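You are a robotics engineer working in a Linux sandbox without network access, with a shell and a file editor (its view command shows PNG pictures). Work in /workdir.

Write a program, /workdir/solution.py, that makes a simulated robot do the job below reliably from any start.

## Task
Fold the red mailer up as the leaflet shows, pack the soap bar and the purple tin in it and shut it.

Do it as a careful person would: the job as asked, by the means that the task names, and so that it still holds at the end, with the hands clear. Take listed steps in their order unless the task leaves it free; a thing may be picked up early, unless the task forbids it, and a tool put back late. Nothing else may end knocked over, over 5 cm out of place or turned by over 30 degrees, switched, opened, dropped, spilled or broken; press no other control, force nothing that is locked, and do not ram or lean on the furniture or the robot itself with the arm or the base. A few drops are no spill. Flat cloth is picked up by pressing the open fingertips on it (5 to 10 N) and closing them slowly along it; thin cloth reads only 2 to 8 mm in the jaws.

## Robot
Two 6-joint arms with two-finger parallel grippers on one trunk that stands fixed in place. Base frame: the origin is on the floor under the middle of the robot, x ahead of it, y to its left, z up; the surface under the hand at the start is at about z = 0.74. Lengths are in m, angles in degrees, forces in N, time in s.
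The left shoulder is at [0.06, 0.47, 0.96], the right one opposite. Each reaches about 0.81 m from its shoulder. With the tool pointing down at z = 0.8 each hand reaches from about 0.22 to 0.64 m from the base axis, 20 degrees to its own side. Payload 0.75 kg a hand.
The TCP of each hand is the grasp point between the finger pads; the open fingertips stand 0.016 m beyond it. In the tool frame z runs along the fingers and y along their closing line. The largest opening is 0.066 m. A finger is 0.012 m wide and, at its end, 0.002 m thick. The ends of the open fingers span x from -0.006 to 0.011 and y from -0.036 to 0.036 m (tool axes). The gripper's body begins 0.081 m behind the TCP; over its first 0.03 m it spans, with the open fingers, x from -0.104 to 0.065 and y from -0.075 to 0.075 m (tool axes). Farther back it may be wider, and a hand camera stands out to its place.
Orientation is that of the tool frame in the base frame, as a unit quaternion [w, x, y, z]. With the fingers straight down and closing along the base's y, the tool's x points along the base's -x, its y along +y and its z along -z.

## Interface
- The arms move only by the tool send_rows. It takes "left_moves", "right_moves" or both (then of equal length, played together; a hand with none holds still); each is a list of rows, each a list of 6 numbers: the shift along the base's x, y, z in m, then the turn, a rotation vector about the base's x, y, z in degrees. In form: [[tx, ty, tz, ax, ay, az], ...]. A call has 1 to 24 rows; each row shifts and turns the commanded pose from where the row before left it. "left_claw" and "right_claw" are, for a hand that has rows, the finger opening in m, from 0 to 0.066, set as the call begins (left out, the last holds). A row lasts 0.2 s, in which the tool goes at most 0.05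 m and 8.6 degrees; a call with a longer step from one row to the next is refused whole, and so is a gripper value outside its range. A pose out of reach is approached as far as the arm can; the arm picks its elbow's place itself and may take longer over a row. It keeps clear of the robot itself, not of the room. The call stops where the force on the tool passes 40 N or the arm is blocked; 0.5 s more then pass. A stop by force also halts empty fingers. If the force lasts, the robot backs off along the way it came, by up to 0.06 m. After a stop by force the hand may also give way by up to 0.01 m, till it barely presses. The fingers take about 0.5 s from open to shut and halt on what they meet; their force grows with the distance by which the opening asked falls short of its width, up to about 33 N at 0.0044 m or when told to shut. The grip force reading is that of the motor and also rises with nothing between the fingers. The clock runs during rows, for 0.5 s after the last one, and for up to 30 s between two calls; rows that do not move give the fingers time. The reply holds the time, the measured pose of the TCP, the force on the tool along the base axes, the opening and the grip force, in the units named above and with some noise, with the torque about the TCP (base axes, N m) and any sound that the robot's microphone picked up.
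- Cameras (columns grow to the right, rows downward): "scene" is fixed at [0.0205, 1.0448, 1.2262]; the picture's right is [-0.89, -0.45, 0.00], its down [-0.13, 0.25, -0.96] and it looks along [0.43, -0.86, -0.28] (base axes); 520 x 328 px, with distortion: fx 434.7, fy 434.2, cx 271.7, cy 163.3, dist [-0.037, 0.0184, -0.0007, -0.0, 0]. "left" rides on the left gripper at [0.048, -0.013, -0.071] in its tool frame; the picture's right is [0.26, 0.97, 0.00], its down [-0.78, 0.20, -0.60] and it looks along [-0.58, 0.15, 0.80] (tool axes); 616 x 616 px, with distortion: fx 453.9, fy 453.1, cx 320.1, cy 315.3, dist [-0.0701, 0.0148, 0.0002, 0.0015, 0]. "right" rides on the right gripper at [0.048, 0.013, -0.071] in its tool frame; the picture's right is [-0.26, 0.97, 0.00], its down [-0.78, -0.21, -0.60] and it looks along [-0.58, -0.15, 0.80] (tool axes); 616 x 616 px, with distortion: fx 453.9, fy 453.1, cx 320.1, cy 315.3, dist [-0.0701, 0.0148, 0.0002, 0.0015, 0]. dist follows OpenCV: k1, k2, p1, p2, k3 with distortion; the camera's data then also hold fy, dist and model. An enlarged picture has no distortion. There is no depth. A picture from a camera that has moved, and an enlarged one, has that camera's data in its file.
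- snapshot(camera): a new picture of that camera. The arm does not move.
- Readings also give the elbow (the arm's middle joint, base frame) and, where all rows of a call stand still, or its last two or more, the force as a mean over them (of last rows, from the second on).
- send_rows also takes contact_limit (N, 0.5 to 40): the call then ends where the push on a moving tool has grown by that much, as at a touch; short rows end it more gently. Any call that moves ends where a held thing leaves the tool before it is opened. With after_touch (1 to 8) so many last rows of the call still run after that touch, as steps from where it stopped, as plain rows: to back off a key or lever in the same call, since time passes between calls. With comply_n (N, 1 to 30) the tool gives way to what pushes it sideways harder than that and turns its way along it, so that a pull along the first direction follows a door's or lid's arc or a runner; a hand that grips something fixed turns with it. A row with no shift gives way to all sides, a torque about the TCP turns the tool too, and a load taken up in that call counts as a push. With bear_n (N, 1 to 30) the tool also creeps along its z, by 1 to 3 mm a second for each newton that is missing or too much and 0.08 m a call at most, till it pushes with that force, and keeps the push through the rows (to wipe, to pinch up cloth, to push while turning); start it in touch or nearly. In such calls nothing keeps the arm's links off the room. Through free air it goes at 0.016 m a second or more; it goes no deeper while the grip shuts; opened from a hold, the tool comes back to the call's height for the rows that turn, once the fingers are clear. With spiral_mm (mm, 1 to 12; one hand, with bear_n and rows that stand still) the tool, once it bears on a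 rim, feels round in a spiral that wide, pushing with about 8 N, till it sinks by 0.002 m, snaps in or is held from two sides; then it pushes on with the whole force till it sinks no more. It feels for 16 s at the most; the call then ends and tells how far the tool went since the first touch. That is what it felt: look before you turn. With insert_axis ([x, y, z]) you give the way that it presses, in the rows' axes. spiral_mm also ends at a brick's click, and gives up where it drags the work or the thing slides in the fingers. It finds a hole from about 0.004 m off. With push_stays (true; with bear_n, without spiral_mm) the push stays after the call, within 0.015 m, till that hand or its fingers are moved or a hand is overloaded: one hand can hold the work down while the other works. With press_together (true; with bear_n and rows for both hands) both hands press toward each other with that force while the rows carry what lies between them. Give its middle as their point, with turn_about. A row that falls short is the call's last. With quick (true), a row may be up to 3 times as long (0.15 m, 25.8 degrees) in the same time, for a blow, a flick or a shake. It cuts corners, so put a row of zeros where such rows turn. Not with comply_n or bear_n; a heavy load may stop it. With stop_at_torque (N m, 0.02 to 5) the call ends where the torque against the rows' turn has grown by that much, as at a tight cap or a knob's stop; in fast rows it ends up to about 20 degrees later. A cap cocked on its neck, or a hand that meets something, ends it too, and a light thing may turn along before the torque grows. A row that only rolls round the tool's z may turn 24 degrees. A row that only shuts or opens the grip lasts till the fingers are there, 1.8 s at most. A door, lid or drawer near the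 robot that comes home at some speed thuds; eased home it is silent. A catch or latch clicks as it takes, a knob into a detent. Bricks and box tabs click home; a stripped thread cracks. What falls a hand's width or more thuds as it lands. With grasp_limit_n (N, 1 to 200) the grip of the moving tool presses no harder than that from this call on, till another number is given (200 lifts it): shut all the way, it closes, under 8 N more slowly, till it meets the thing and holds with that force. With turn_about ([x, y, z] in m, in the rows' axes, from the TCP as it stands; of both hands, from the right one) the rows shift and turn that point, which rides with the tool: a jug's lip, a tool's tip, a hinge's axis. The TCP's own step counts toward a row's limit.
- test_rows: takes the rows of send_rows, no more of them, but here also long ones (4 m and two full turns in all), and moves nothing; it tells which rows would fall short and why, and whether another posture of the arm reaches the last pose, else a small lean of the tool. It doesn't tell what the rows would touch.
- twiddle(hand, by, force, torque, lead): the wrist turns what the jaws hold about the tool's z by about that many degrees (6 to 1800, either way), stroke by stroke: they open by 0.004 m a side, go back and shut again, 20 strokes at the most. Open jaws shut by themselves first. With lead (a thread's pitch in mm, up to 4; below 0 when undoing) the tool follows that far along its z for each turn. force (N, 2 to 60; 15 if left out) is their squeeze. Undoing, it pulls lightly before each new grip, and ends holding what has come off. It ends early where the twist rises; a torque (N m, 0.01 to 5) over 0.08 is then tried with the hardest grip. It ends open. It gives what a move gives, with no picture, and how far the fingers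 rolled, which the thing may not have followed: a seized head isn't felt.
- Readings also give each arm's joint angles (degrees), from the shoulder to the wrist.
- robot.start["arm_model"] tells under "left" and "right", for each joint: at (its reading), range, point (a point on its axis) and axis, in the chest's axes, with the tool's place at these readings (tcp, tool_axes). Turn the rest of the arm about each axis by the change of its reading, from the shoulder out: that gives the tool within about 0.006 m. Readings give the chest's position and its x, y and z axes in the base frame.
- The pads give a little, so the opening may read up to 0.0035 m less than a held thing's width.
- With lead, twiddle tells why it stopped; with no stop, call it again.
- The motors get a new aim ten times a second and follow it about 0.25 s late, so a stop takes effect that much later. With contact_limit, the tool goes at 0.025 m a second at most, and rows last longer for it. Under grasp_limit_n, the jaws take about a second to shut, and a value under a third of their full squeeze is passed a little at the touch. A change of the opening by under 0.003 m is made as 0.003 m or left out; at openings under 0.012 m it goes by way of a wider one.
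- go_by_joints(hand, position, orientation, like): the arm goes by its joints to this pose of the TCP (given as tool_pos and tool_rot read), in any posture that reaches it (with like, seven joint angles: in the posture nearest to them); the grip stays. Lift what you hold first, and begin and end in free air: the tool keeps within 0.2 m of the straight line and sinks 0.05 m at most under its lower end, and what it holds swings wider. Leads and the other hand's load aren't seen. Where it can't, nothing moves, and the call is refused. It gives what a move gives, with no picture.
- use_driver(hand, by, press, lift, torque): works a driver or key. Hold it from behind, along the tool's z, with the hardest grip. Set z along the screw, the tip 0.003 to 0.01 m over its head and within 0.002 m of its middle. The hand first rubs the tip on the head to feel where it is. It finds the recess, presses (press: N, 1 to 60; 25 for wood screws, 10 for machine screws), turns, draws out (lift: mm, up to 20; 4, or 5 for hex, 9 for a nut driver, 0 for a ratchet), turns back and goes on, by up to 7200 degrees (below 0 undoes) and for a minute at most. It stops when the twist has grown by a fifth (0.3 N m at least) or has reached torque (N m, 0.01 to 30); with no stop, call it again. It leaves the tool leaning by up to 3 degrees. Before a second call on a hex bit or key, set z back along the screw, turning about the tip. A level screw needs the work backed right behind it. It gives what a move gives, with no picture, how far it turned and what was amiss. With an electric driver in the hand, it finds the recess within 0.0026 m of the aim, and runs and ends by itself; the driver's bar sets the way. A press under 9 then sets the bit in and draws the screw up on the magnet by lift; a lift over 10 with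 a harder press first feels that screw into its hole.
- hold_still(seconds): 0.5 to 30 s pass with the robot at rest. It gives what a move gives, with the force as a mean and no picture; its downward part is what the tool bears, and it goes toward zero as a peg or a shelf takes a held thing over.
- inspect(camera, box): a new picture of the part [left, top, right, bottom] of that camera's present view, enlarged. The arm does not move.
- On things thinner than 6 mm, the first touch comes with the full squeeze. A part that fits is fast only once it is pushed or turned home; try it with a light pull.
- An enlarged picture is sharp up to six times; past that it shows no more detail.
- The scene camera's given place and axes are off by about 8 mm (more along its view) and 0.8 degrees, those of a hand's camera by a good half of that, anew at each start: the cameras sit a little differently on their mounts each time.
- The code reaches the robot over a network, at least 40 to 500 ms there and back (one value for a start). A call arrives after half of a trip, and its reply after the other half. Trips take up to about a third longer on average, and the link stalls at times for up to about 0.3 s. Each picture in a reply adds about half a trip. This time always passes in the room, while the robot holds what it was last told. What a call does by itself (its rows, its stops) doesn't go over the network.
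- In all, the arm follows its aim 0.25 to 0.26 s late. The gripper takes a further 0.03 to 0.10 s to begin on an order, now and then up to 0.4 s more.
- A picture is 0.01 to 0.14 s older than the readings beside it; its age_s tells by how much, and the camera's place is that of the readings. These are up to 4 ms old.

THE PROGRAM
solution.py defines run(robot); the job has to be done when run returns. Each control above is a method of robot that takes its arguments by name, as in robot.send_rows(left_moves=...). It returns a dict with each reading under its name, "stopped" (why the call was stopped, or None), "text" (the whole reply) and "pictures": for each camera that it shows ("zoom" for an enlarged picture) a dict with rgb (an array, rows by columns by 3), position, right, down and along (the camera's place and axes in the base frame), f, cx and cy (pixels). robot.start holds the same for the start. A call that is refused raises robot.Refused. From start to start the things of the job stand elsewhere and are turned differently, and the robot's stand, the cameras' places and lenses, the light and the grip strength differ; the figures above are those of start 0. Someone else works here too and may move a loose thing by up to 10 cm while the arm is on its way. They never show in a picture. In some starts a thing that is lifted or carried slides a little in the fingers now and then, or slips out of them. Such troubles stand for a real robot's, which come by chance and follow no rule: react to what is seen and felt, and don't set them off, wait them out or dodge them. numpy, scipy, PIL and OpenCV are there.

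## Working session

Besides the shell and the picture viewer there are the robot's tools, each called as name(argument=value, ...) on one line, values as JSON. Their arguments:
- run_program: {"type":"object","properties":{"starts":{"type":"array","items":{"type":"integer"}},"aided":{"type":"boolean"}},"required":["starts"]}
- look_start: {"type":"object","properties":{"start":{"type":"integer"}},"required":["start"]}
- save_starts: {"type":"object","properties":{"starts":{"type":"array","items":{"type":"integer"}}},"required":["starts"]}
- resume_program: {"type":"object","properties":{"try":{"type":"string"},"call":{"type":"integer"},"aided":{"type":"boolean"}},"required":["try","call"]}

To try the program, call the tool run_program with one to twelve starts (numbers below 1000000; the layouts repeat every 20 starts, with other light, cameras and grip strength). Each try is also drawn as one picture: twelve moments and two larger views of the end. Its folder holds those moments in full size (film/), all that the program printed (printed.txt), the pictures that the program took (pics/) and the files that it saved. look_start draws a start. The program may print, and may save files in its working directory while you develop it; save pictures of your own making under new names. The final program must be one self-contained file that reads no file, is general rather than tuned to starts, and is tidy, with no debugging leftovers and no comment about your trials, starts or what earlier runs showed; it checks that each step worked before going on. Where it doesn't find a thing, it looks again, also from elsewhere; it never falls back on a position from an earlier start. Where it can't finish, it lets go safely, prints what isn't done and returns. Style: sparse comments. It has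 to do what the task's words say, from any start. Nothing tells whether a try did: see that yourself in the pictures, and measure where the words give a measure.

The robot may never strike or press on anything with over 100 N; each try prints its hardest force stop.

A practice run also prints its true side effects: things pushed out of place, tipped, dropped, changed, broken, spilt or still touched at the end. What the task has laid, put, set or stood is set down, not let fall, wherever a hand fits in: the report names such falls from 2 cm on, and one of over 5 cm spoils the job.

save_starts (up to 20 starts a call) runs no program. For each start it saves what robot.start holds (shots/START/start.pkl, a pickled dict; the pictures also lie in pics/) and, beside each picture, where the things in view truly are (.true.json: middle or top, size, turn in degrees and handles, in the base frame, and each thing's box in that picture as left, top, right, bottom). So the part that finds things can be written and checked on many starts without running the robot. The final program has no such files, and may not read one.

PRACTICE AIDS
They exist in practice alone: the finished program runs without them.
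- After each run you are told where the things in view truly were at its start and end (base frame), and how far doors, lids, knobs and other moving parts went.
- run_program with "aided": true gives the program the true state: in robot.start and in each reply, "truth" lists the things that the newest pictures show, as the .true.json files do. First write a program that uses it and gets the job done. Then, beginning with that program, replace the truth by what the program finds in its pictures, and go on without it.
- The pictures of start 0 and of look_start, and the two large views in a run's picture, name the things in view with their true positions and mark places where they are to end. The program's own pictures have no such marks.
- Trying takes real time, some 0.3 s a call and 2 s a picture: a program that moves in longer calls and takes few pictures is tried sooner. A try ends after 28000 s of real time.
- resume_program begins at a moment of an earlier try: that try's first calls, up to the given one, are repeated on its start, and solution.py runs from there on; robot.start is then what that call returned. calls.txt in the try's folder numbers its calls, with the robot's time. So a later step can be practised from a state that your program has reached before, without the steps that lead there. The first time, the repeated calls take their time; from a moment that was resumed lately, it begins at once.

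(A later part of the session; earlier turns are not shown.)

View /workdir/pics/a.png

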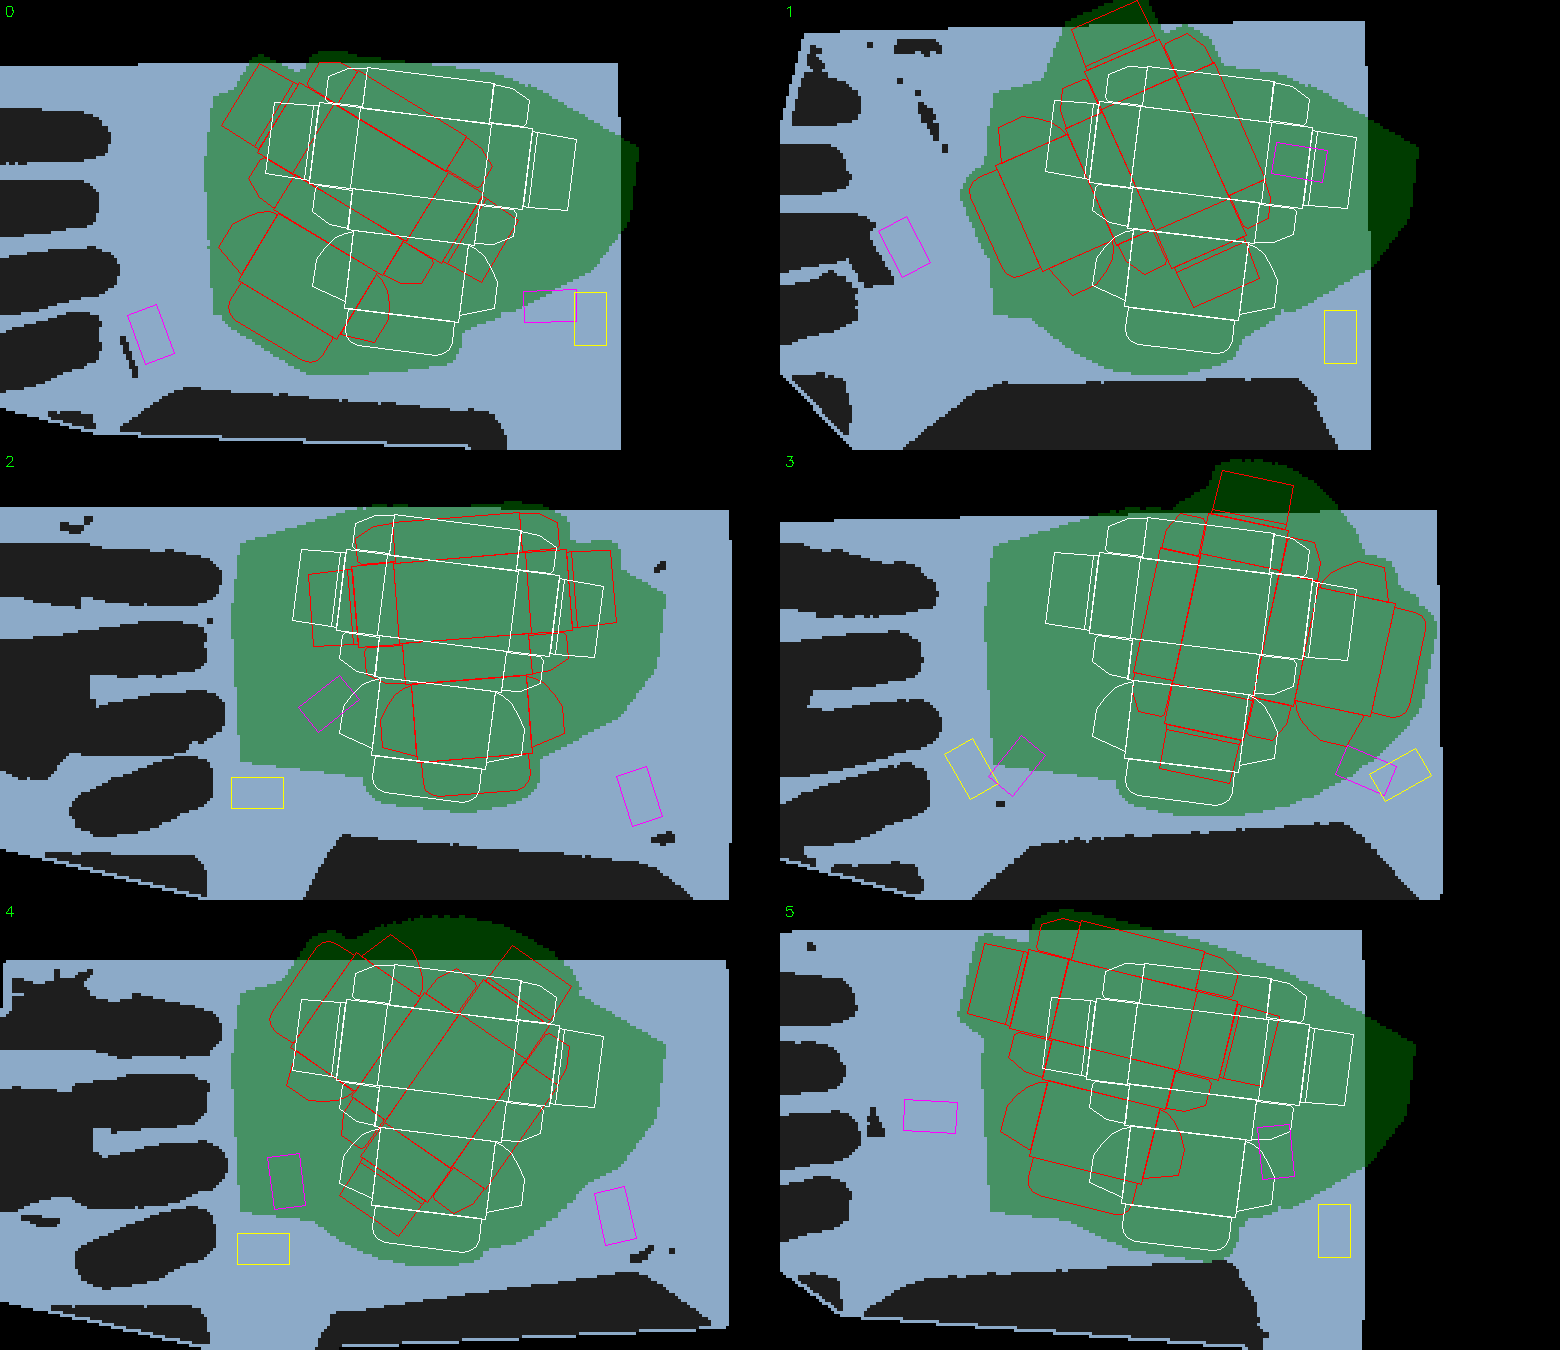

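```bash
cd /workdir && wc -l dev/*.py && cat dev/base.py dev/cam.py dev/hand.py
```

```text
   116 dev/base.py
    42 dev/box.py
    36 dev/cam.py
    84 dev/dbg.py
    70 dev/dry.py
    32 dev/exp1.py
    23 dev/exp2.py
    28 dev/exp3.py
    29 dev/exp4.py
    23 dev/exp5.py
    15 dev/exp6.py
    43 dev/exp7.py
   160 dev/eyes.py
   119 dev/fast.py
    10 dev/g1.py
    28 dev/geo1.py
   123 dev/geom.py
   208 dev/hand.py
    28 dev/hmap.py
    28 dev/jfit.py
   521 dev/job.py
   521 dev/job_aided.py
   365 dev/job_breaktop.py
    32 dev/jrec.py
    18 dev/mont.py
    19 dev/o1.py
    16 dev/o10.py
    13 dev/o11.py
    15 dev/o12.py
    27 dev/o13.py
    21 dev/o14.py
    19 dev/o15.py
    16 dev/o16.py
    12 dev/o17.py
    12 dev/o2.py
    16 dev/o3.py
    21 dev/o4.py
    16 dev/o5.py
    17 dev/o6.py
    15 dev/o7.py
    17 dev/o8.py
    22 dev/o9.py
    32 dev/rec.py
   261 dev/shape.py
    13 dev/t1.py
    72 dev/t2.py
    35 dev/t3.py
    10 dev/t4.py
    35 dev/t5.py
    14 dev/t6.py
    13 dev/t7.py
   100 dev/table.py
    19 dev/tape.py
    30 dev/v0.py
     8 dev/v1.py
    24 dev/v2.py
    28 dev/v3.py
    19 dev/v4.py
    10 dev/v5.py
    18 dev/v6.py
    22 dev/v7.py
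    15 dev/v8.py
    20 dev/x1.py
    37 dev/x2.py
    19 dev/x3.py
    18 dev/xhead.py
  3868 total
import re

import numpy as np
import cv2
from scipy import ndimage
from scipy.spatial.transform import Rotation as Rot

SIDES = ('left', 'right')


def unit(v):
    v = np.asarray(v, float)
    return v / np.linalg.norm(v)


def rot(axis, deg):
    return Rot.from_rotvec(unit(axis) * np.radians(deg)).as_matrix()


def rotvec(R):
    return Rot.from_matrix(R).as_rotvec()


def from_rotvec(v):
    return Rot.from_rotvec(v).as_matrix()


def pose(R=None, p=(0, 0, 0)):
    T = np.eye(4)
    if R is not None:
        T[:3, :3] = R
    T[:3, 3] = p
    return T


def inv(T):
    return pose(T[:3, :3].T, -T[:3, :3].T @ T[:3, 3])


def apply(T, pts):
    return np.asarray(pts, float) @ T[:3, :3].T + T[:3, 3]


def about(point, axis, deg):
    R = rot(axis, deg)
    return pose(R, np.asarray(point, float) - R @ np.asarray(point, float))


def flat_pose(x, y, yaw, z=0.0):
    return pose(rot((0, 0, 1), yaw), (x, y, z))


def yaw_of(T):
    return np.degrees(np.arctan2(T[1, 0], T[0, 0]))


def wrap(deg):
    return (deg + 180.0) % 360.0 - 180.0


def aim(along, look):
    """Tool axes with z along `along` and the camera looking toward `look`."""
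    z = unit(along)
    x = -np.asarray(look, float)
    x = unit(x - z * (x @ z))
    return np.column_stack([x, np.cross(z, x), z])


def heading(deg):
    return np.array([np.cos(np.radians(deg)), np.sin(np.radians(deg)), 0.0])


def leaning(toward, tilt):
    return heading(toward) * np.sin(np.radians(tilt)) - np.array([0, 0, np.cos(np.radians(tilt))])


def read_pose(reply, side):
    w, x, y, z = reply[side + '_tool_rot']
    return pose(Rot.from_quat([x, y, z, w]).as_matrix(), reply[side + '_tool_pos'])


class Chain:
    def __init__(self, start, side):
        m = start['arm_model'][side]
        keep = [i for i, a in enumerate(m['axis']) if np.linalg.norm(a) > 0.5]
        self.keep = keep
        chest = pose(np.array(start['chest axes']).T, start['chest position'])
        self.at = np.array(m['at'])[keep]
        self.range = np.array(m['range'])[keep]
        self.point = apply(chest, np.array(m['point'])[keep])
        self.axis = np.array([unit(chest[:3, :3] @ m['axis'][i]) for i in keep])
        self.home = chest @ pose(Rot.from_matrix(np.array(m['tool_axes']).T).as_matrix(), m['tcp'])

    def frames(self, q):
        T = np.eye(4)
        pts, axes = [], []
        for p, a, d in zip(self.point, self.axis, np.asarray(q) - self.at):
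            pts.append(apply(T, p))
            axes.append(T[:3, :3] @ a)
            T = T @ about(p, a, d)
        return T @ self.home, np.array(pts), np.array(axes)

    def jacobian(self, q):
        T, pts, axes = self.frames(q)
        return T, np.vstack([np.cross(axes, T[:3, 3] - pts).T, axes.T])

    def solve(self, goal, q):
        q = np.array(q, float)
        for _ in range(60):
            T, J = self.jacobian(q)
            e = np.r_[goal[:3, 3] - T[:3, 3], rotvec(goal[:3, :3] @ T[:3, :3].T)]
            if np.abs(e).max() < 1e-4:
                break
            d = J.T @ np.linalg.solve(J @ J.T + 1e-5 * np.eye(6), e)
            q = np.clip(q + np.degrees(d) * min(1, 0.3 / np.abs(d).max()), *self.range.T)
        return q, np.abs(e).max()


class View:
    def __init__(self, pic):
        self.rgb = pic['rgb']
        self.K = np.array([[pic['f'], 0, pic['cx']], [0, pic.get('fy', pic['f']), pic['cy']], [0, 0, 1.0]])
        self.dist = np.zeros(5) if pic.get('dist') is None else np.array(pic['dist'], float)
        axes = np.column_stack([pic['right'], pic['down'], pic['along']])
        self.read = pose(Rot.from_matrix(axes).as_matrix(), pic['position'])
        self.T = self.read.copy()

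    def pixels(self, local):
        z = np.maximum(local[..., 2], 1e-3)
        x, y = np.clip(local[..., 0] / z, -1.3, 1.3), np.clip(local[..., 1] / z, -1.3, 1.3)
        k1, k2, p1, p2, k3 = self.dist
        r2 = x * x + y * y
        g = 1 + r2 * (k1 + r2 * (k2 + r2 * k3))
        u = x * g + 2 * p1 * x * y + p2 * (r2 + 2 * x * x)
        v = y * g + p1 * (r2 + 2 * y * y) + 2 * p2 * x * y
        return np.stack([u * self.K[0, 0] + self.K[0, 2], v * self.K[1, 1] + self.K[1, 2]], -1)

    def project(self, pts, T=None):
        return self.pixels(apply(inv(self.T if T is None else T), pts))

    def rays(self, px):
        n = cv2.undistortPoints(np.asarray(px, float).reshape(-1, 1, 2), self.K, self.dist).reshape(-1, 2)
        return np.column_stack([n, np.ones(len(n))])

    def on_level(self, px, z):
        d = self.rays(px) @ self.T[:3, :3].T
        return self.T[:3, 3] + d * ((z - self.T[2, 3]) / np.minimum(d[:, 2], -1e-3))[:, None]

    def from_above(self, img, frame, span, step, z):
        gx, gy = np.meshgrid(np.arange(span[0], span[1] - step / 2, step), np.arange(span[2], span[3] - step / 2, step))
        px = self.project(apply(frame, np.stack([gx, gy, np.full_like(gx, z)], -1))).astype(np.float32)
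        return cv2.remap(img, px[..., 0], px[..., 1], cv2.INTER_LINEAR)


PLAY = np.radians([0.16, 0.5, 0.45, 0.2, 0.25, 0.18])
STIFFNESS = np.array([170.0, 270.0, 450.0, 70.0, 280.0, 50.0])
TIP = np.array([0.0025, 0.0, 0.016])


def blend(A, B, t):
    return pose(from_rotvec(rotvec(B[:3, :3] @ A[:3, :3].T) * t) @ A[:3, :3], A[:3, 3] + (B[:3, 3] - A[:3, 3]) * t)


def gap(A, B):
    return np.r_[B[:3, 3] - A[:3, 3], rotvec(B[:3, :3] @ A[:3, :3].T)]


def shifted(T, d):
    return pose(T[:3, :3], T[:3, 3] + d)


def at_tip(R, p, y=0.0):
    """Pose of the TCP that puts the fingertip lying `y` along the closing line at `p`."""
    return pose(R, np.asarray(p, float) - R @ (TIP + (0, y, 0)))


class Hand:
    """One arm: its calibration, and the command that makes its soft joints reach a wanted pose."""

    def __init__(self, start, side):
        self.side = side
        self.sign = 1 if side == 'left' else -1
        self.chain = Chain(start, side)
        self.offset, self.mount = np.zeros(6), np.eye(4)
        # What the joints fall short by: a fixed shift, joint biases, droop under the arm's weight, and play.
        self.sag = np.r_[np.zeros(12), np.radians([0, 2.3, 0.3, 2, 1.5, 0]), np.ones(6)]
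        self.sag_cov = np.diag(np.r_[np.zeros(6), np.radians([0.3] * 6 + [0, 0.7, 0.7, 1.5, 1.5, 0]), [0.3] * 6] ** 2)
        self.opening = start[side + '_width']
        self.take(start)
        self.resume()

    def take(self, reply):
        s = self.side
        self.read = read_pose(reply, s)
        self.q = self.chain.solve(self.read, np.array(reply[s + '_joint angles'])[self.chain.keep])[0]
        self.force = np.array(reply.get(s + '_mean force', reply[s + '_contact_force']))
        self.width = reply[s + '_width']

    def pose(self):
        return self.chain.frames(self.q + self.offset)[0]

    def tip(self, y=0.0):
        return apply(self.pose(), TIP + (0, y, 0))

    def miss(self, y=0.0):
        return self.tip(y) - apply(self.goal, TIP + (0, y, 0))

    def posture(self, T):
        """Joint angles for a pose, with the wrist unflipped and clear of its stops."""
        wrist = T[:3, 3] - 0.205 * T[:3, 2] - self.chain.point[0]
        tries = [self.chain.solve(T, [-np.degrees(np.arctan2(wrist[1], wrist[0])), 30, 70, 0, 70, roll]) for roll in (0, -120, 120)]
        return min(tries, key=lambda t: t[1] * 1000 + abs(t[0][3]) / 90 + abs(t[0][5]) / 400)[0]

    def route(self, poses):
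        """Straight lines for the fingertip, with the wrist turning the way that its stops allow."""
        path, A, p = [], self.goal, self.q_goal + self.offset
        for B in poses:
            q = self.posture(B)
            n = int(np.abs(q - p).max() / 15) + 1
            for t in np.arange(1, n) / n:
                path.append(at_tip(self.chain.frames(p + (q - p) * t)[0][:3, :3], apply(A, TIP) * (1 - t) + apply(B, TIP) * t))
            path.append(B)
            A, p = B, q
        return path

    def loaded(self):
        return np.linalg.norm(self.force) > 10

    def catch_up(self, y=0.0, way=None, gain=0.8):
        """Lead the command by what the fingertip lags, in all directions or along `way`."""
        lag = -self.miss(y)
        self.trim = self.trim + gain * (lag if way is None else way * (lag @ way))
        self.trim /= max(1.0, np.linalg.norm(self.trim) / 0.02)

    def sag_map(self, T, J):
        shift = np.eye(6)
        shift[3:, 3:] = T[:3, :3]
        play = PLAY + np.radians([0, 1.45, 0, 0, 0, 0]) * np.abs(J[2])
        return np.hstack([shift, J, -J * J[2], -J * play * self.sense])

    def learn(self):
        T, J = self.chain.jacobian(self.q)
        M = self.sag_map(T, J)
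        self.sag_cov[6:12, 6:12] += np.eye(6) * np.radians(0.07) ** 2
        S = M @ self.sag_cov @ M.T + J @ J.T * np.radians(0.2) ** 2 + np.eye(6) * 1e-8
        G = self.sag_cov @ M.T @ np.linalg.inv(S)
        self.sag += G @ (gap(self.command, T) - M @ self.sag)
        self.sag_cov -= G @ M @ self.sag_cov

    def led(self, T, lead):
        return pose(from_rotvec(lead[3:]) @ T[:3, :3], T[:3, 3] + lead[:3])

    def resume(self):
        """At the start and after a stopped call the command is not known, only where the hand is."""
        self.goal, self.q_goal, self.q_led = self.pose(), self.q.copy(), self.q.copy()
        self.sense, self.push, self.trim = np.zeros(6), np.zeros(3), np.zeros(3)
        T, J = self.chain.jacobian(self.q)
        self.command = self.led(T, -self.sag_map(T, J) @ self.sag)
        self.sag_cov[:6, :6] += np.diag(np.r_[[0.005] * 3, np.radians([1.5] * 3)] ** 2)

    def row(self, goal, push):
        q, miss = self.chain.solve(goal, self.q_goal + self.offset)
        if miss > 0.003:
            raise Trouble('the %s hand cannot reach %s' % (self.side, np.round(goal[:3, 3], 3)))
        q -= self.offset
        T, J = self.chain.jacobian(q)
        strain = J.T @ np.r_[push, np.cross(T[:3, :3] @ TIP, push)] / STIFFNESS
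        q_led = q + np.degrees(strain)
        self.sense = np.clip(self.sense + (q_led - self.q_led) / 0.15, -1, 1)
        self.goal, self.q_goal, self.q_led, self.push = goal, q, q_led, push
        step = gap(self.command, self.led(shifted(T, self.trim), J @ strain - self.sag_map(T, J) @ self.sag))
        step /= max(1.0, np.linalg.norm(step[:3]) / 0.049, np.degrees(np.linalg.norm(step[3:])) / 8.5)
        self.command = self.led(self.command, step)
        return [float(x) for x in np.r_[step[:3], np.degrees(step[3:])]]


class Trouble(Exception):
    pass


class Stopped(Trouble):
    pass


class Arms:
    def __init__(self, robot):
        self.robot = robot
        self.left, self.right = (Hand(robot.start, s) for s in SIDES)
        self.hands = (self.left, self.right)
        self.clicks = 0

    def move(self, paths, speed=0.15, grip=None, push=None, rest=0, free=False, **extra):
        """Play lists of poses, one list for each hand; the push goes over to `push` on the way."""
        grip, push = grip or {}, push or {}
        for h in paths if free else ():
            h.trim = np.zeros(3)
        paths = {h: [h.goal] + (p if isinstance(p, list) else [p]) for h, p in paths.items()}
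        for h in list(grip) + list(push):
            paths.setdefault(h, [h.goal, h.goal])
        marks = {}
        for h, p in paths.items():
            d = [gap(a, b) for a, b in zip(p, p[1:])]
            marks[h] = np.cumsum([0] + [max(np.linalg.norm(x[:3]) / (0.2 * speed), np.degrees(np.linalg.norm(x[3:])) / 6, 1e-6) for x in d])
        n = int(np.ceil(max([m[-1] for m in marks.values()] + [np.linalg.norm(push[h] - h.push) / 3 for h in push] + [1])))
        plan = {}
        for h, p in paths.items():
            first, last = h.push, np.array(push.get(h, h.push), float)
            plan[h] = []
            for t in list(np.arange(1, n + 1) / n) + [1.0] * rest:
                s = np.interp(t * marks[h][-1], marks[h], np.arange(len(p)))
                i = min(int(s), len(p) - 2)
                plan[h].append((blend(p[i], p[i + 1], s - i), first + (last - first) * t))
        for h, w in grip.items():
            h.opening = w
        self.play(plan, dict({h.side + '_claw': float(w) for h, w in grip.items()}, **extra))
        if free:
            for h in paths:
                if not h.loaded():
                    h.learn()

    def play(self, plan, extra):
        """Send (pose, push) steps. Springy card in the jaws can end a call early; then go on from there."""
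        for _ in range(40):
            rows = {h.side + '_moves': [h.row(*step) for step in steps[:24]] for h, steps in plan.items()}
            self.take(self.robot.send_rows(**rows, **extra))
            why = self.reply['stopped'] or next((key for key in self.reply if 'out of reach' in key), None)
            done, extra = 24, {}
            if why:
                kept = {h: (h.goal, h.push, h.trim) for h in self.hands}
                for h in self.hands:
                    h.resume()
                if 'left the tool' not in why:
                    raise Stopped(why)
                done = int(re.search(r'row (\d+)', why).group(1)) - 1
                length = max(len(steps) for steps in plan.values())
                for h, (goal, push, h.trim) in kept.items():
                    plan.setdefault(h, [(goal, push)] * length)
                    extra[h.side + '_claw'] = float(h.opening)
            plan = {h: steps[done:] for h, steps in plan.items() if steps[done:]}
            if not plan:
                return
        raise Stopped('the move is stopped again and again')

    def wait(self, seconds):
        self.take(self.robot.hold_still(seconds=seconds))

    def take(self, reply):
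        self.reply = reply
        self.clicks += 'click' in reply['text']
        for h in self.hands:
            h.take(reply)

    def settle(self, hands, within=0.0012, tries=3):
        for _ in range(tries):
            off = [h for h in hands if np.linalg.norm(h.miss()) > within and not h.loaded()]
            if not off:
                return
            for h in off:
                h.q_led = h.q.copy()
            self.move({h: h.goal for h in off}, rest=1, free=True)
```

```bash
cd /workdir && cat dev/box.py dev/shape.py
```

```text
# Mailer, in mm on the flat blank: u toward the lid, v to the left, origin in the middle of the floor.
BOARD = 3.0
HINGES = {'front': ('floor', (-54, 0), (0, 1, 0)), 'back': ('floor', (54, 0), (0, -1, 0)),
          'lid': ('back', (109, 0), (0, -1, 0)), 'tuck': ('lid', (213.5, 0), (0, -1, 0))}
for _side, _s in (('left ', 1), ('right ', -1)):
    for _name, _parent, _v in (('front ear', 'front', 84.8), ('back ear', 'back', 84.8), ('outer', 'floor', 88.3),
                               ('top', _side + 'outer', 143.4), ('inner', _side + 'top', 150), ('wing', 'lid', 76.9)):
        HINGES[_side + _name] = (_parent, (0, _s * _v), (_s, 0, 0))


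def hinge_turn(name, deg):
    _, (u, v), axis = HINGES[name]
    return about(np.array([u, v, BOARD / 2]) / 1000, axis, deg)


class Mailer:
    def __init__(self, place):
        self.place = place
        self.angle = dict.fromkeys(HINGES, 0.0)

    def frame(self, panel='floor', angles=None):
        if panel == 'floor':
            return self.place
        return self.frame(HINGES[panel][0], angles) @ hinge_turn(panel, (angles or {}).get(panel, self.angle[panel]))

    def frames(self):
        return np.array([self.frame(panel) for panel in PANELS])

    def crease(self, name):
        T, (_, (u, v), axis) = self.frame(name), HINGES[name]
        return apply(T, np.array([u, v, BOARD / 2]) / 1000), T[:3, :3] @ axis

    def at(self, u, v, w, panel='floor', angles=None):
        return apply(self.frame(panel, angles), np.array([u, v, w]) / 1000)

    def way(self, u, v, w):
        return self.place[:3, :3] @ np.array([u, v, w], float)

    def tool(self, toward, tilt, look):
        return self.place[:3, :3] @ aim(leaning(toward, tilt), heading(look))


UP = np.array([0.0, 0.0, 1.0])


def both_halves(half):
    return half + [(u, -v) for u, v in half[::-1]]


OUTLINES = {'floor': both_halves([(-54, 88.3), (54, 88.3)]), 'front': both_halves([(-108.5, 84.8), (-54, 84.8)]),
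            'back': both_halves([(54, 84.8), (109, 84.8)]), 'lid': both_halves([(109, 76.9), (213.5, 76.9)]),
            'tuck': both_halves([(213.5, 71.5), (241, 71.5), (251, 69), (258, 62), (261, 52)])}
for _name, _outline in {'front ear': [(-106.8, 84.8), (-105, 110), (-91, 135), (-60, 135), (-56, 131), (-56, 84.8)],
                        'back ear': [(106.8, 84.8), (105, 110), (91, 135), (60, 135), (56, 131), (56, 84.8)],
                        'outer': [(-54.3, 88.3), (-54.3, 143.4), (54.3, 143.4), (54.3, 88.3)],
                        'top': [(-50.5, 143.4), (-50.3, 150), (50.3, 150), (50.5, 143.4)],
                        'inner': [(-50.3, 150), (-48, 202.5), (48, 202.5), (50.3, 150)],
                        'wing': [(111, 76.9), (114, 88), (122, 100), (137, 112), (154, 122), (190, 122), (205, 76.9)]}.items():
    OUTLINES['left ' + _name], OUTLINES['right ' + _name] = _outline, [(u, -v) for u, v in _outline]
SLOTS = [[(a * u, b * v) for u, v in ((17, 79.2), (39.5, 79.2), (39.5, 83.8), (17, 83.8))] for a in (1, -1) for b in (1, -1)]
PANELS = list(OUTLINES)


def sides_of(outline):
    """Ends and outward normal of each side of a convex outline."""
    corners = np.array(outline, float)
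    for a, b in zip(corners, np.roll(corners, -1, 0)):
        out = unit((b[1] - a[1], a[0] - b[0]))
        yield a, b, out * np.sign(out @ (a - corners.mean(0)))


def creased(panel, a, b):
    lines = [(np.array(p), axis) for name, (parent, p, axis) in HINGES.items() if panel in (name, parent)]
    return any(abs((e - p) @ (axis[1], axis[0])) + abs((a - b) @ (axis[1], axis[0])) < 0.1 for p, axis in lines for e in (a,))


class Shape:
    """The mailer's panels as slabs, with points along the rims of their red faces."""

    def __init__(self):
        self.planes = np.tile([0.0, 0, 1, -1], (len(PANELS), 12, 1))
        self.red = np.ones((len(PANELS), 12), bool)
        rim, inside = [], []
        for k, name in enumerate(PANELS):
            self.planes[k, :2] = (0, 0, 1, -BOARD / 1000), (0, 0, -1, 0)
            edges = list(sides_of(OUTLINES[name]))
            for i, (a, b, out) in enumerate(edges):
                self.planes[k, 2 + i] = (*out, 0, -(out @ a) / 1000)
                self.red[k, 2 + i] = creased(name, a, b)
            slots = [(a, b, -out) for slot in SLOTS for a, b, out in sides_of(slot)] if name == 'floor' else []
            for i, (a, b, out) in enumerate(edges + slots):
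                n = max(1, int(np.linalg.norm(b - a) / 5))
                for p in a + (b - a) * ((np.arange(n) + 0.5) / n)[:, None]:
                    if not (p[0] < -108 and abs(p[1]) < 12 or abs(p[1]) > 202 and 17 < abs(p[0]) < 40):
                        rim += [(k, *p, w, *out, i >= len(edges)) for w in ((BOARD,) if i >= len(edges) else (0, BOARD))]
            grid = np.stack(np.meshgrid(np.arange(-100, 260, 16.0), np.arange(-192, 200, 16.0)), -1).reshape(-1, 2)
            inside += [(k, *p, BOARD / 2) for p in grid if all((p - a) @ out < 0 for a, _, out in edges)]
        rim, inside = np.array(rim), np.array(inside)
        self.panel, self.point, self.slot = rim[:, 0].astype(int), rim[:, 1:4] / 1000, rim[:, 6] > 0
        self.out = np.c_[rim[:, 4:6], np.zeros(len(rim))]
        self.inside = inside[:, 0].astype(int), inside[:, 1:] / 1000
        self.corners = [np.c_[OUTLINES[name], np.full(len(OUTLINES[name]), BOARD / 2)] / 1000 for name in PANELS]

    def distance(self, frames, points):
        """About how near the points come to the mailer."""
        return min((apply(inv(T), points) @ planes[:, :3].T + planes[:, 3]).max(1).min() for T, planes in zip(frames, self.planes))

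    def cast(self, frames, eye, rays):
        """For each ray: how far it gets, and whether it meets a red face."""
        far, red = np.full(len(rays), np.inf), np.zeros(len(rays), bool)
        for T, planes, colour in zip(frames, self.planes, self.red):
            normals = planes[:, :3] @ T[:3, :3].T
            slope = rays @ normals.T
            t = -(normals @ (eye - T[:3, 3]) + planes[:, 3]) / np.where(slope == 0, 1e-9, slope)
            enter = np.where(slope < 0, t, -np.inf)
            side, near = enter.argmax(1), enter.max(1)
            hit = (near > 0) & (near < np.where(slope < 0, np.inf, t).min(1)) & (near < far)
            far[hit], red[hit] = near[hit], colour[side[hit]]
        return far, red


def placed(frames, panel, points):
    return np.einsum('nij,nj->ni', frames[panel, :3, :3], points) + frames[panel, :3, 3]


SHAPE = Shape()


class Picture(View):
    """A view with its colours sorted: how red each pixel is, and how surely it is or is not the mailer."""

    def __init__(self, pic):
        super().__init__(pic)
        r, g, b = np.moveaxis(cv2.GaussianBlur(self.rgb.astype(np.float32), (0, 0), 0.7), -1, 0)
        self.redness = np.clip(np.minimum(r - 2 * g + b, r - b), 0, None)
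        self.is_red = (self.redness > 22) & (self.redness > 0.09 * (r + g + b))
        clear = (b > r * 1.02) & (b > 45) | (r + g + b > 360)
        self.vote = np.where(self.is_red, 1, np.where(clear, -1, -0.25)).astype(np.float32)
        self.open = np.ones(r.shape, np.float32)

    def hide(self, points):
        """Leave out what lies behind a convex part of the robot."""
        local = apply(inv(self.T), points)
        local = (local[:, None] + (local - local[:, None]) * np.linspace(0, 1, 9)[:, None, None, None]).reshape(-1, 3)
        local = local[local[:, 2] > 0.012]
        if len(local):
            cv2.fillConvexPoly(self.open, cv2.convexHull(np.round(self.pixels(local)).astype(np.int32)), 0)
            self.vote *= self.open

    def sample(self, img, px):
        if not px.size:
            return np.zeros(px.shape[:-1])
        return cv2.remap(img, px.astype(np.float32).reshape(len(px), -1, 2), None, cv2.INTER_LINEAR).reshape(px.shape[:-1])

    def rims(self, frames, only=None):
        """Rim points where red should end in this picture, their pixels and the way out of the red."""
        S, eye = SHAPE, self.T[:3, 3]
        ids = np.arange(len(S.panel)) if only is None else np.flatnonzero(only)
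        p = placed(frames, S.panel[ids], S.point[ids])
        px = self.project(p)
        seen = (self.sample(self.open, px) > 0.99) & ((p - eye) @ self.T[:3, 2] > 0.04)
        if not seen.any():
            return ids[seen], px[seen], px[seen]
        ids, p, px = ids[seen], p[seen], px[seen]
        axes = frames[S.panel[ids], :3, :3]
        out = np.einsum('nij,nj->ni', axes, S.out[ids])
        run, ray = np.cross(axes[:, :, 2], out), p - eye
        far = np.linalg.norm(ray, axis=1)
        across = np.cross(run, ray)
        across *= (np.where((across * out).sum(1) < 0, -1, 1) / np.linalg.norm(across, axis=1))[:, None]
        nudge = across * (far * 1.3 / self.K[0, 0])[:, None]
        depth, red = S.cast(frames, eye, np.vstack([ray - nudge, ray + nudge]))
        n = len(ids)
        keep = red[:n] & (np.abs(depth[:n] - 1) * far < 0.008) & (~red[n:] | S.slot[ids])
        ids, p, px = ids[keep], p[keep], px[keep]
        along = self.project(p + run[keep] * 0.001) - px
        way = along[:, ::-1] * (1, -1) / np.linalg.norm(along, axis=1)[:, None]
        return ids, px, way * np.sign(((self.project(p + nudge[keep]) - px) * way).sum(1))[:, None]

    def edges(self, px, way, reach):
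        """Along each way, the nearest clear end of the red: how far off it is, and whether there is one."""
        steps = np.arange(-reach - 3, reach + 3.1, 0.5)
        line = px[:, None] + way[:, None] * steps[:, None]
        f = self.sample(self.redness, line)
        inner, outer, drop = f[:, :-12], np.minimum(f[:, 12:], f[:, 9:-3]), f[:, 4:-8] - f[:, 8:-4]
        good = (inner > 25) & (outer < 0.5 * inner) & (drop > 0.2 * inner) & (self.sample(self.is_red.astype(np.float32), line)[:, :-12] > 0.5)
        good &= self.sample(self.open, line)[:, 12:] > 0.99
        good[:, 1:-1] &= (drop[:, 1:-1] >= drop[:, :-2]) & (drop[:, 1:-1] >= drop[:, 2:])
        good[:, [0, -1]] = False
        k = np.where(good, np.abs(steps[6:-6]), 1e3).argmin(1).clip(1, drop.shape[1] - 2)
        i = np.arange(len(k))
        a, b, c = drop[i, k - 1], drop[i, k], drop[i, k + 1]
        off = steps[6:-6][k] + 0.25 * np.clip((a - c) / np.minimum(a - 2 * b + c, -1e-6), -1, 1)
        return off, good[i, k]


def moved(T, d):
    return pose(from_rotvec(d[3:]) @ T[:3, :3], T[:3, 3] + d[:3])


def carried_by(hinge):
    """Which panels turn with a crease."""
    def rides(panel):
        return panel == hinge or panel != 'floor' and rides(HINGES[panel][0])
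    return np.array([rides(panel) for panel in PANELS])


def search(box, pictures, radius, turn):
    """Put the mailer where it covers most red, within `radius` and `turn` of where it was."""
    points = apply(inv(box.place), placed(box.frames(), *SHAPE.inside))

    def scores(places, votes):
        c, s = np.cos(places[:, 2:]), np.sin(places[:, 2:])
        world = np.stack([places[:, :1] + c * points[:, 0] - s * points[:, 1], places[:, 1:2] + s * points[:, 0] + c * points[:, 1],
                          np.broadcast_to(points[:, 2] + box.place[2, 3], (len(places), len(points)))], -1)
        return sum(pic.sample(vote, pic.project(world)).sum(1) for pic, vote in zip(pictures, votes))

    def around(place, reach, step, swing, notch):
        line, turns = np.arange(-reach, reach + 1e-6, step), np.radians(np.arange(-swing, swing + 1e-6, notch))
        return place + np.stack(np.meshgrid(line, line, turns), -1).reshape(-1, 3)
    votes = [cv2.blur(pic.vote, (9, 9)) for pic in pictures]
    places = around((*box.place[:2, 3], np.radians(yaw_of(box.place))), radius, 0.025, turn, 15)
    score = np.concatenate([scores(part, votes) for part in np.array_split(places, len(places) // 500 + 1)])
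    best = []
    for place in places[np.argsort(-score)[:8]]:
        for step in (0.012, 0.006, 0.003):
            near = around(place, 2 * step, step, 1000 * step, 500 * step)
            score = scores(near, votes)
            place = near[score.argmax()]
        best.append((score.max(), *place))
    _, x, y, yaw = max(best)
    box.place = flat_pose(x, y, np.degrees(yaw), box.place[2, 3])


def refine(box, pictures, reaches, place=0.0, angles=None, camera=(0.001, 0.2), only=None):
    """Fit the rims to the edges of the red. The sizes say how far place, creases and cameras may be off.

    Returns what the edges tell about these unknowns, and the share and number of the rim points that were found.
    """
    angles = angles or {}
    spread = np.r_[np.array([1, 1, 10]) * max(place, 1e-7), np.radians(list(angles.values())),
                   np.tile(np.repeat([camera[0], np.radians(camera[1])], 3), len(pictures))]
    total, first = np.zeros(len(spread)), 3 + len(angles)
    for reach in reaches:
        frames, rows, offs, weights, tried = box.frames(), [], [], [], 0
        for k, pic in enumerate(pictures):
            ids, px, way = pic.rims(frames, only)
            if len(ids) < 5:
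                continue
            off, found = pic.edges(px, way, reach)
            tried += len(ids)
            ids, px, way, off = ids[found], px[found], way[found], off[found]
            p = placed(frames, SHAPE.panel[ids], SHAPE.point[ids])
            slope = np.stack([((pic.project(p + d) - px) * way).sum(1) for d in np.eye(3) * 1e-4], 1) / 1e-4
            J = np.zeros((len(ids), len(spread)))
            J[:, :2], J[:, 2] = slope[:, :2], np.cross(p - box.place[:3, 3], slope)[:, 2]
            for j, name in enumerate(angles):
                point, axis = box.crease(name)
                J[:, 3 + j] = np.cross(p - point, slope) @ axis * carried_by(name)[SHAPE.panel[ids]]
            J[:, first + 6 * k:first + 6 * k + 6] = -np.c_[slope, np.cross(p - pic.T[:3, 3], slope)]
            rows.append(J), offs.append(off), weights.append(1 / (2 + (np.linalg.norm(slope, axis=1) * 0.0006) ** 2))
        if not rows:
            return np.zeros((len(spread),) * 2), 0.0, 0
        J, off, weight = np.vstack(rows), np.concatenate(offs), np.concatenate(weights)
        step = np.zeros(len(spread))
        for scale in np.array([0.6, 0.4, 0.25, 0.25]) * reach:
            w = weight / (1 + ((off - J @ step) / max(scale, 0.8)) ** 2) ** 2
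            told = J.T @ (J * w[:, None])
            step = np.linalg.solve(told + np.diag(spread ** -2), J.T @ (w * off) - total / spread ** 2)
        total += step
        box.place = moved(box.place, np.r_[step[:2], 0, 0, 0, step[2]])
        for name, d in zip(angles, step[3:]):
            box.angle[name] += np.degrees(d)
        for pic, d in zip(pictures, step[first:].reshape(-1, 6)):
            pic.T = moved(pic.T, d)
    count = (np.abs(off - J @ step) < 1.5).sum()
    return told, count / tried, count


def agreement(box, pictures, only):
    """Square millimetres of red that the mailer's outline covers, with a reward for each rim point on an edge."""
    frames, total = box.frames(), 0
    for pic in pictures:
        outline = np.zeros(pic.vote.shape, np.uint8)
        for T, corners in zip(frames, SHAPE.corners):
            cv2.fillConvexPoly(outline, np.round(pic.project(apply(T, corners)) * 16).astype(np.int32), 1, shift=4)
        scale = np.linalg.norm(pic.T[:3, 3] - box.place[:3, 3]) * 1000 / pic.K[0, 0]
        total += cv2.sumElems(pic.vote * outline)[0] * scale ** 2
        ids, px, way = pic.rims(frames, only)
        if len(ids):
            off, found = pic.edges(px, way, 4)
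            total += 30 * (found * (1.3 - (off / 5) ** 2) - 0.3).sum()
    return total


def scan(box, pictures, name, low, high):
    """Set a crease to the angle between `low` and `high` that suits the pictures best."""
    only, angles, scores = carried_by(name)[SHAPE.panel], np.arange(low, high + 1, 4.0), []
    for box.angle[name] in angles:
        scores.append(agreement(box, pictures, only))
    box.angle[name] = angles[np.argmax(scores)]
```

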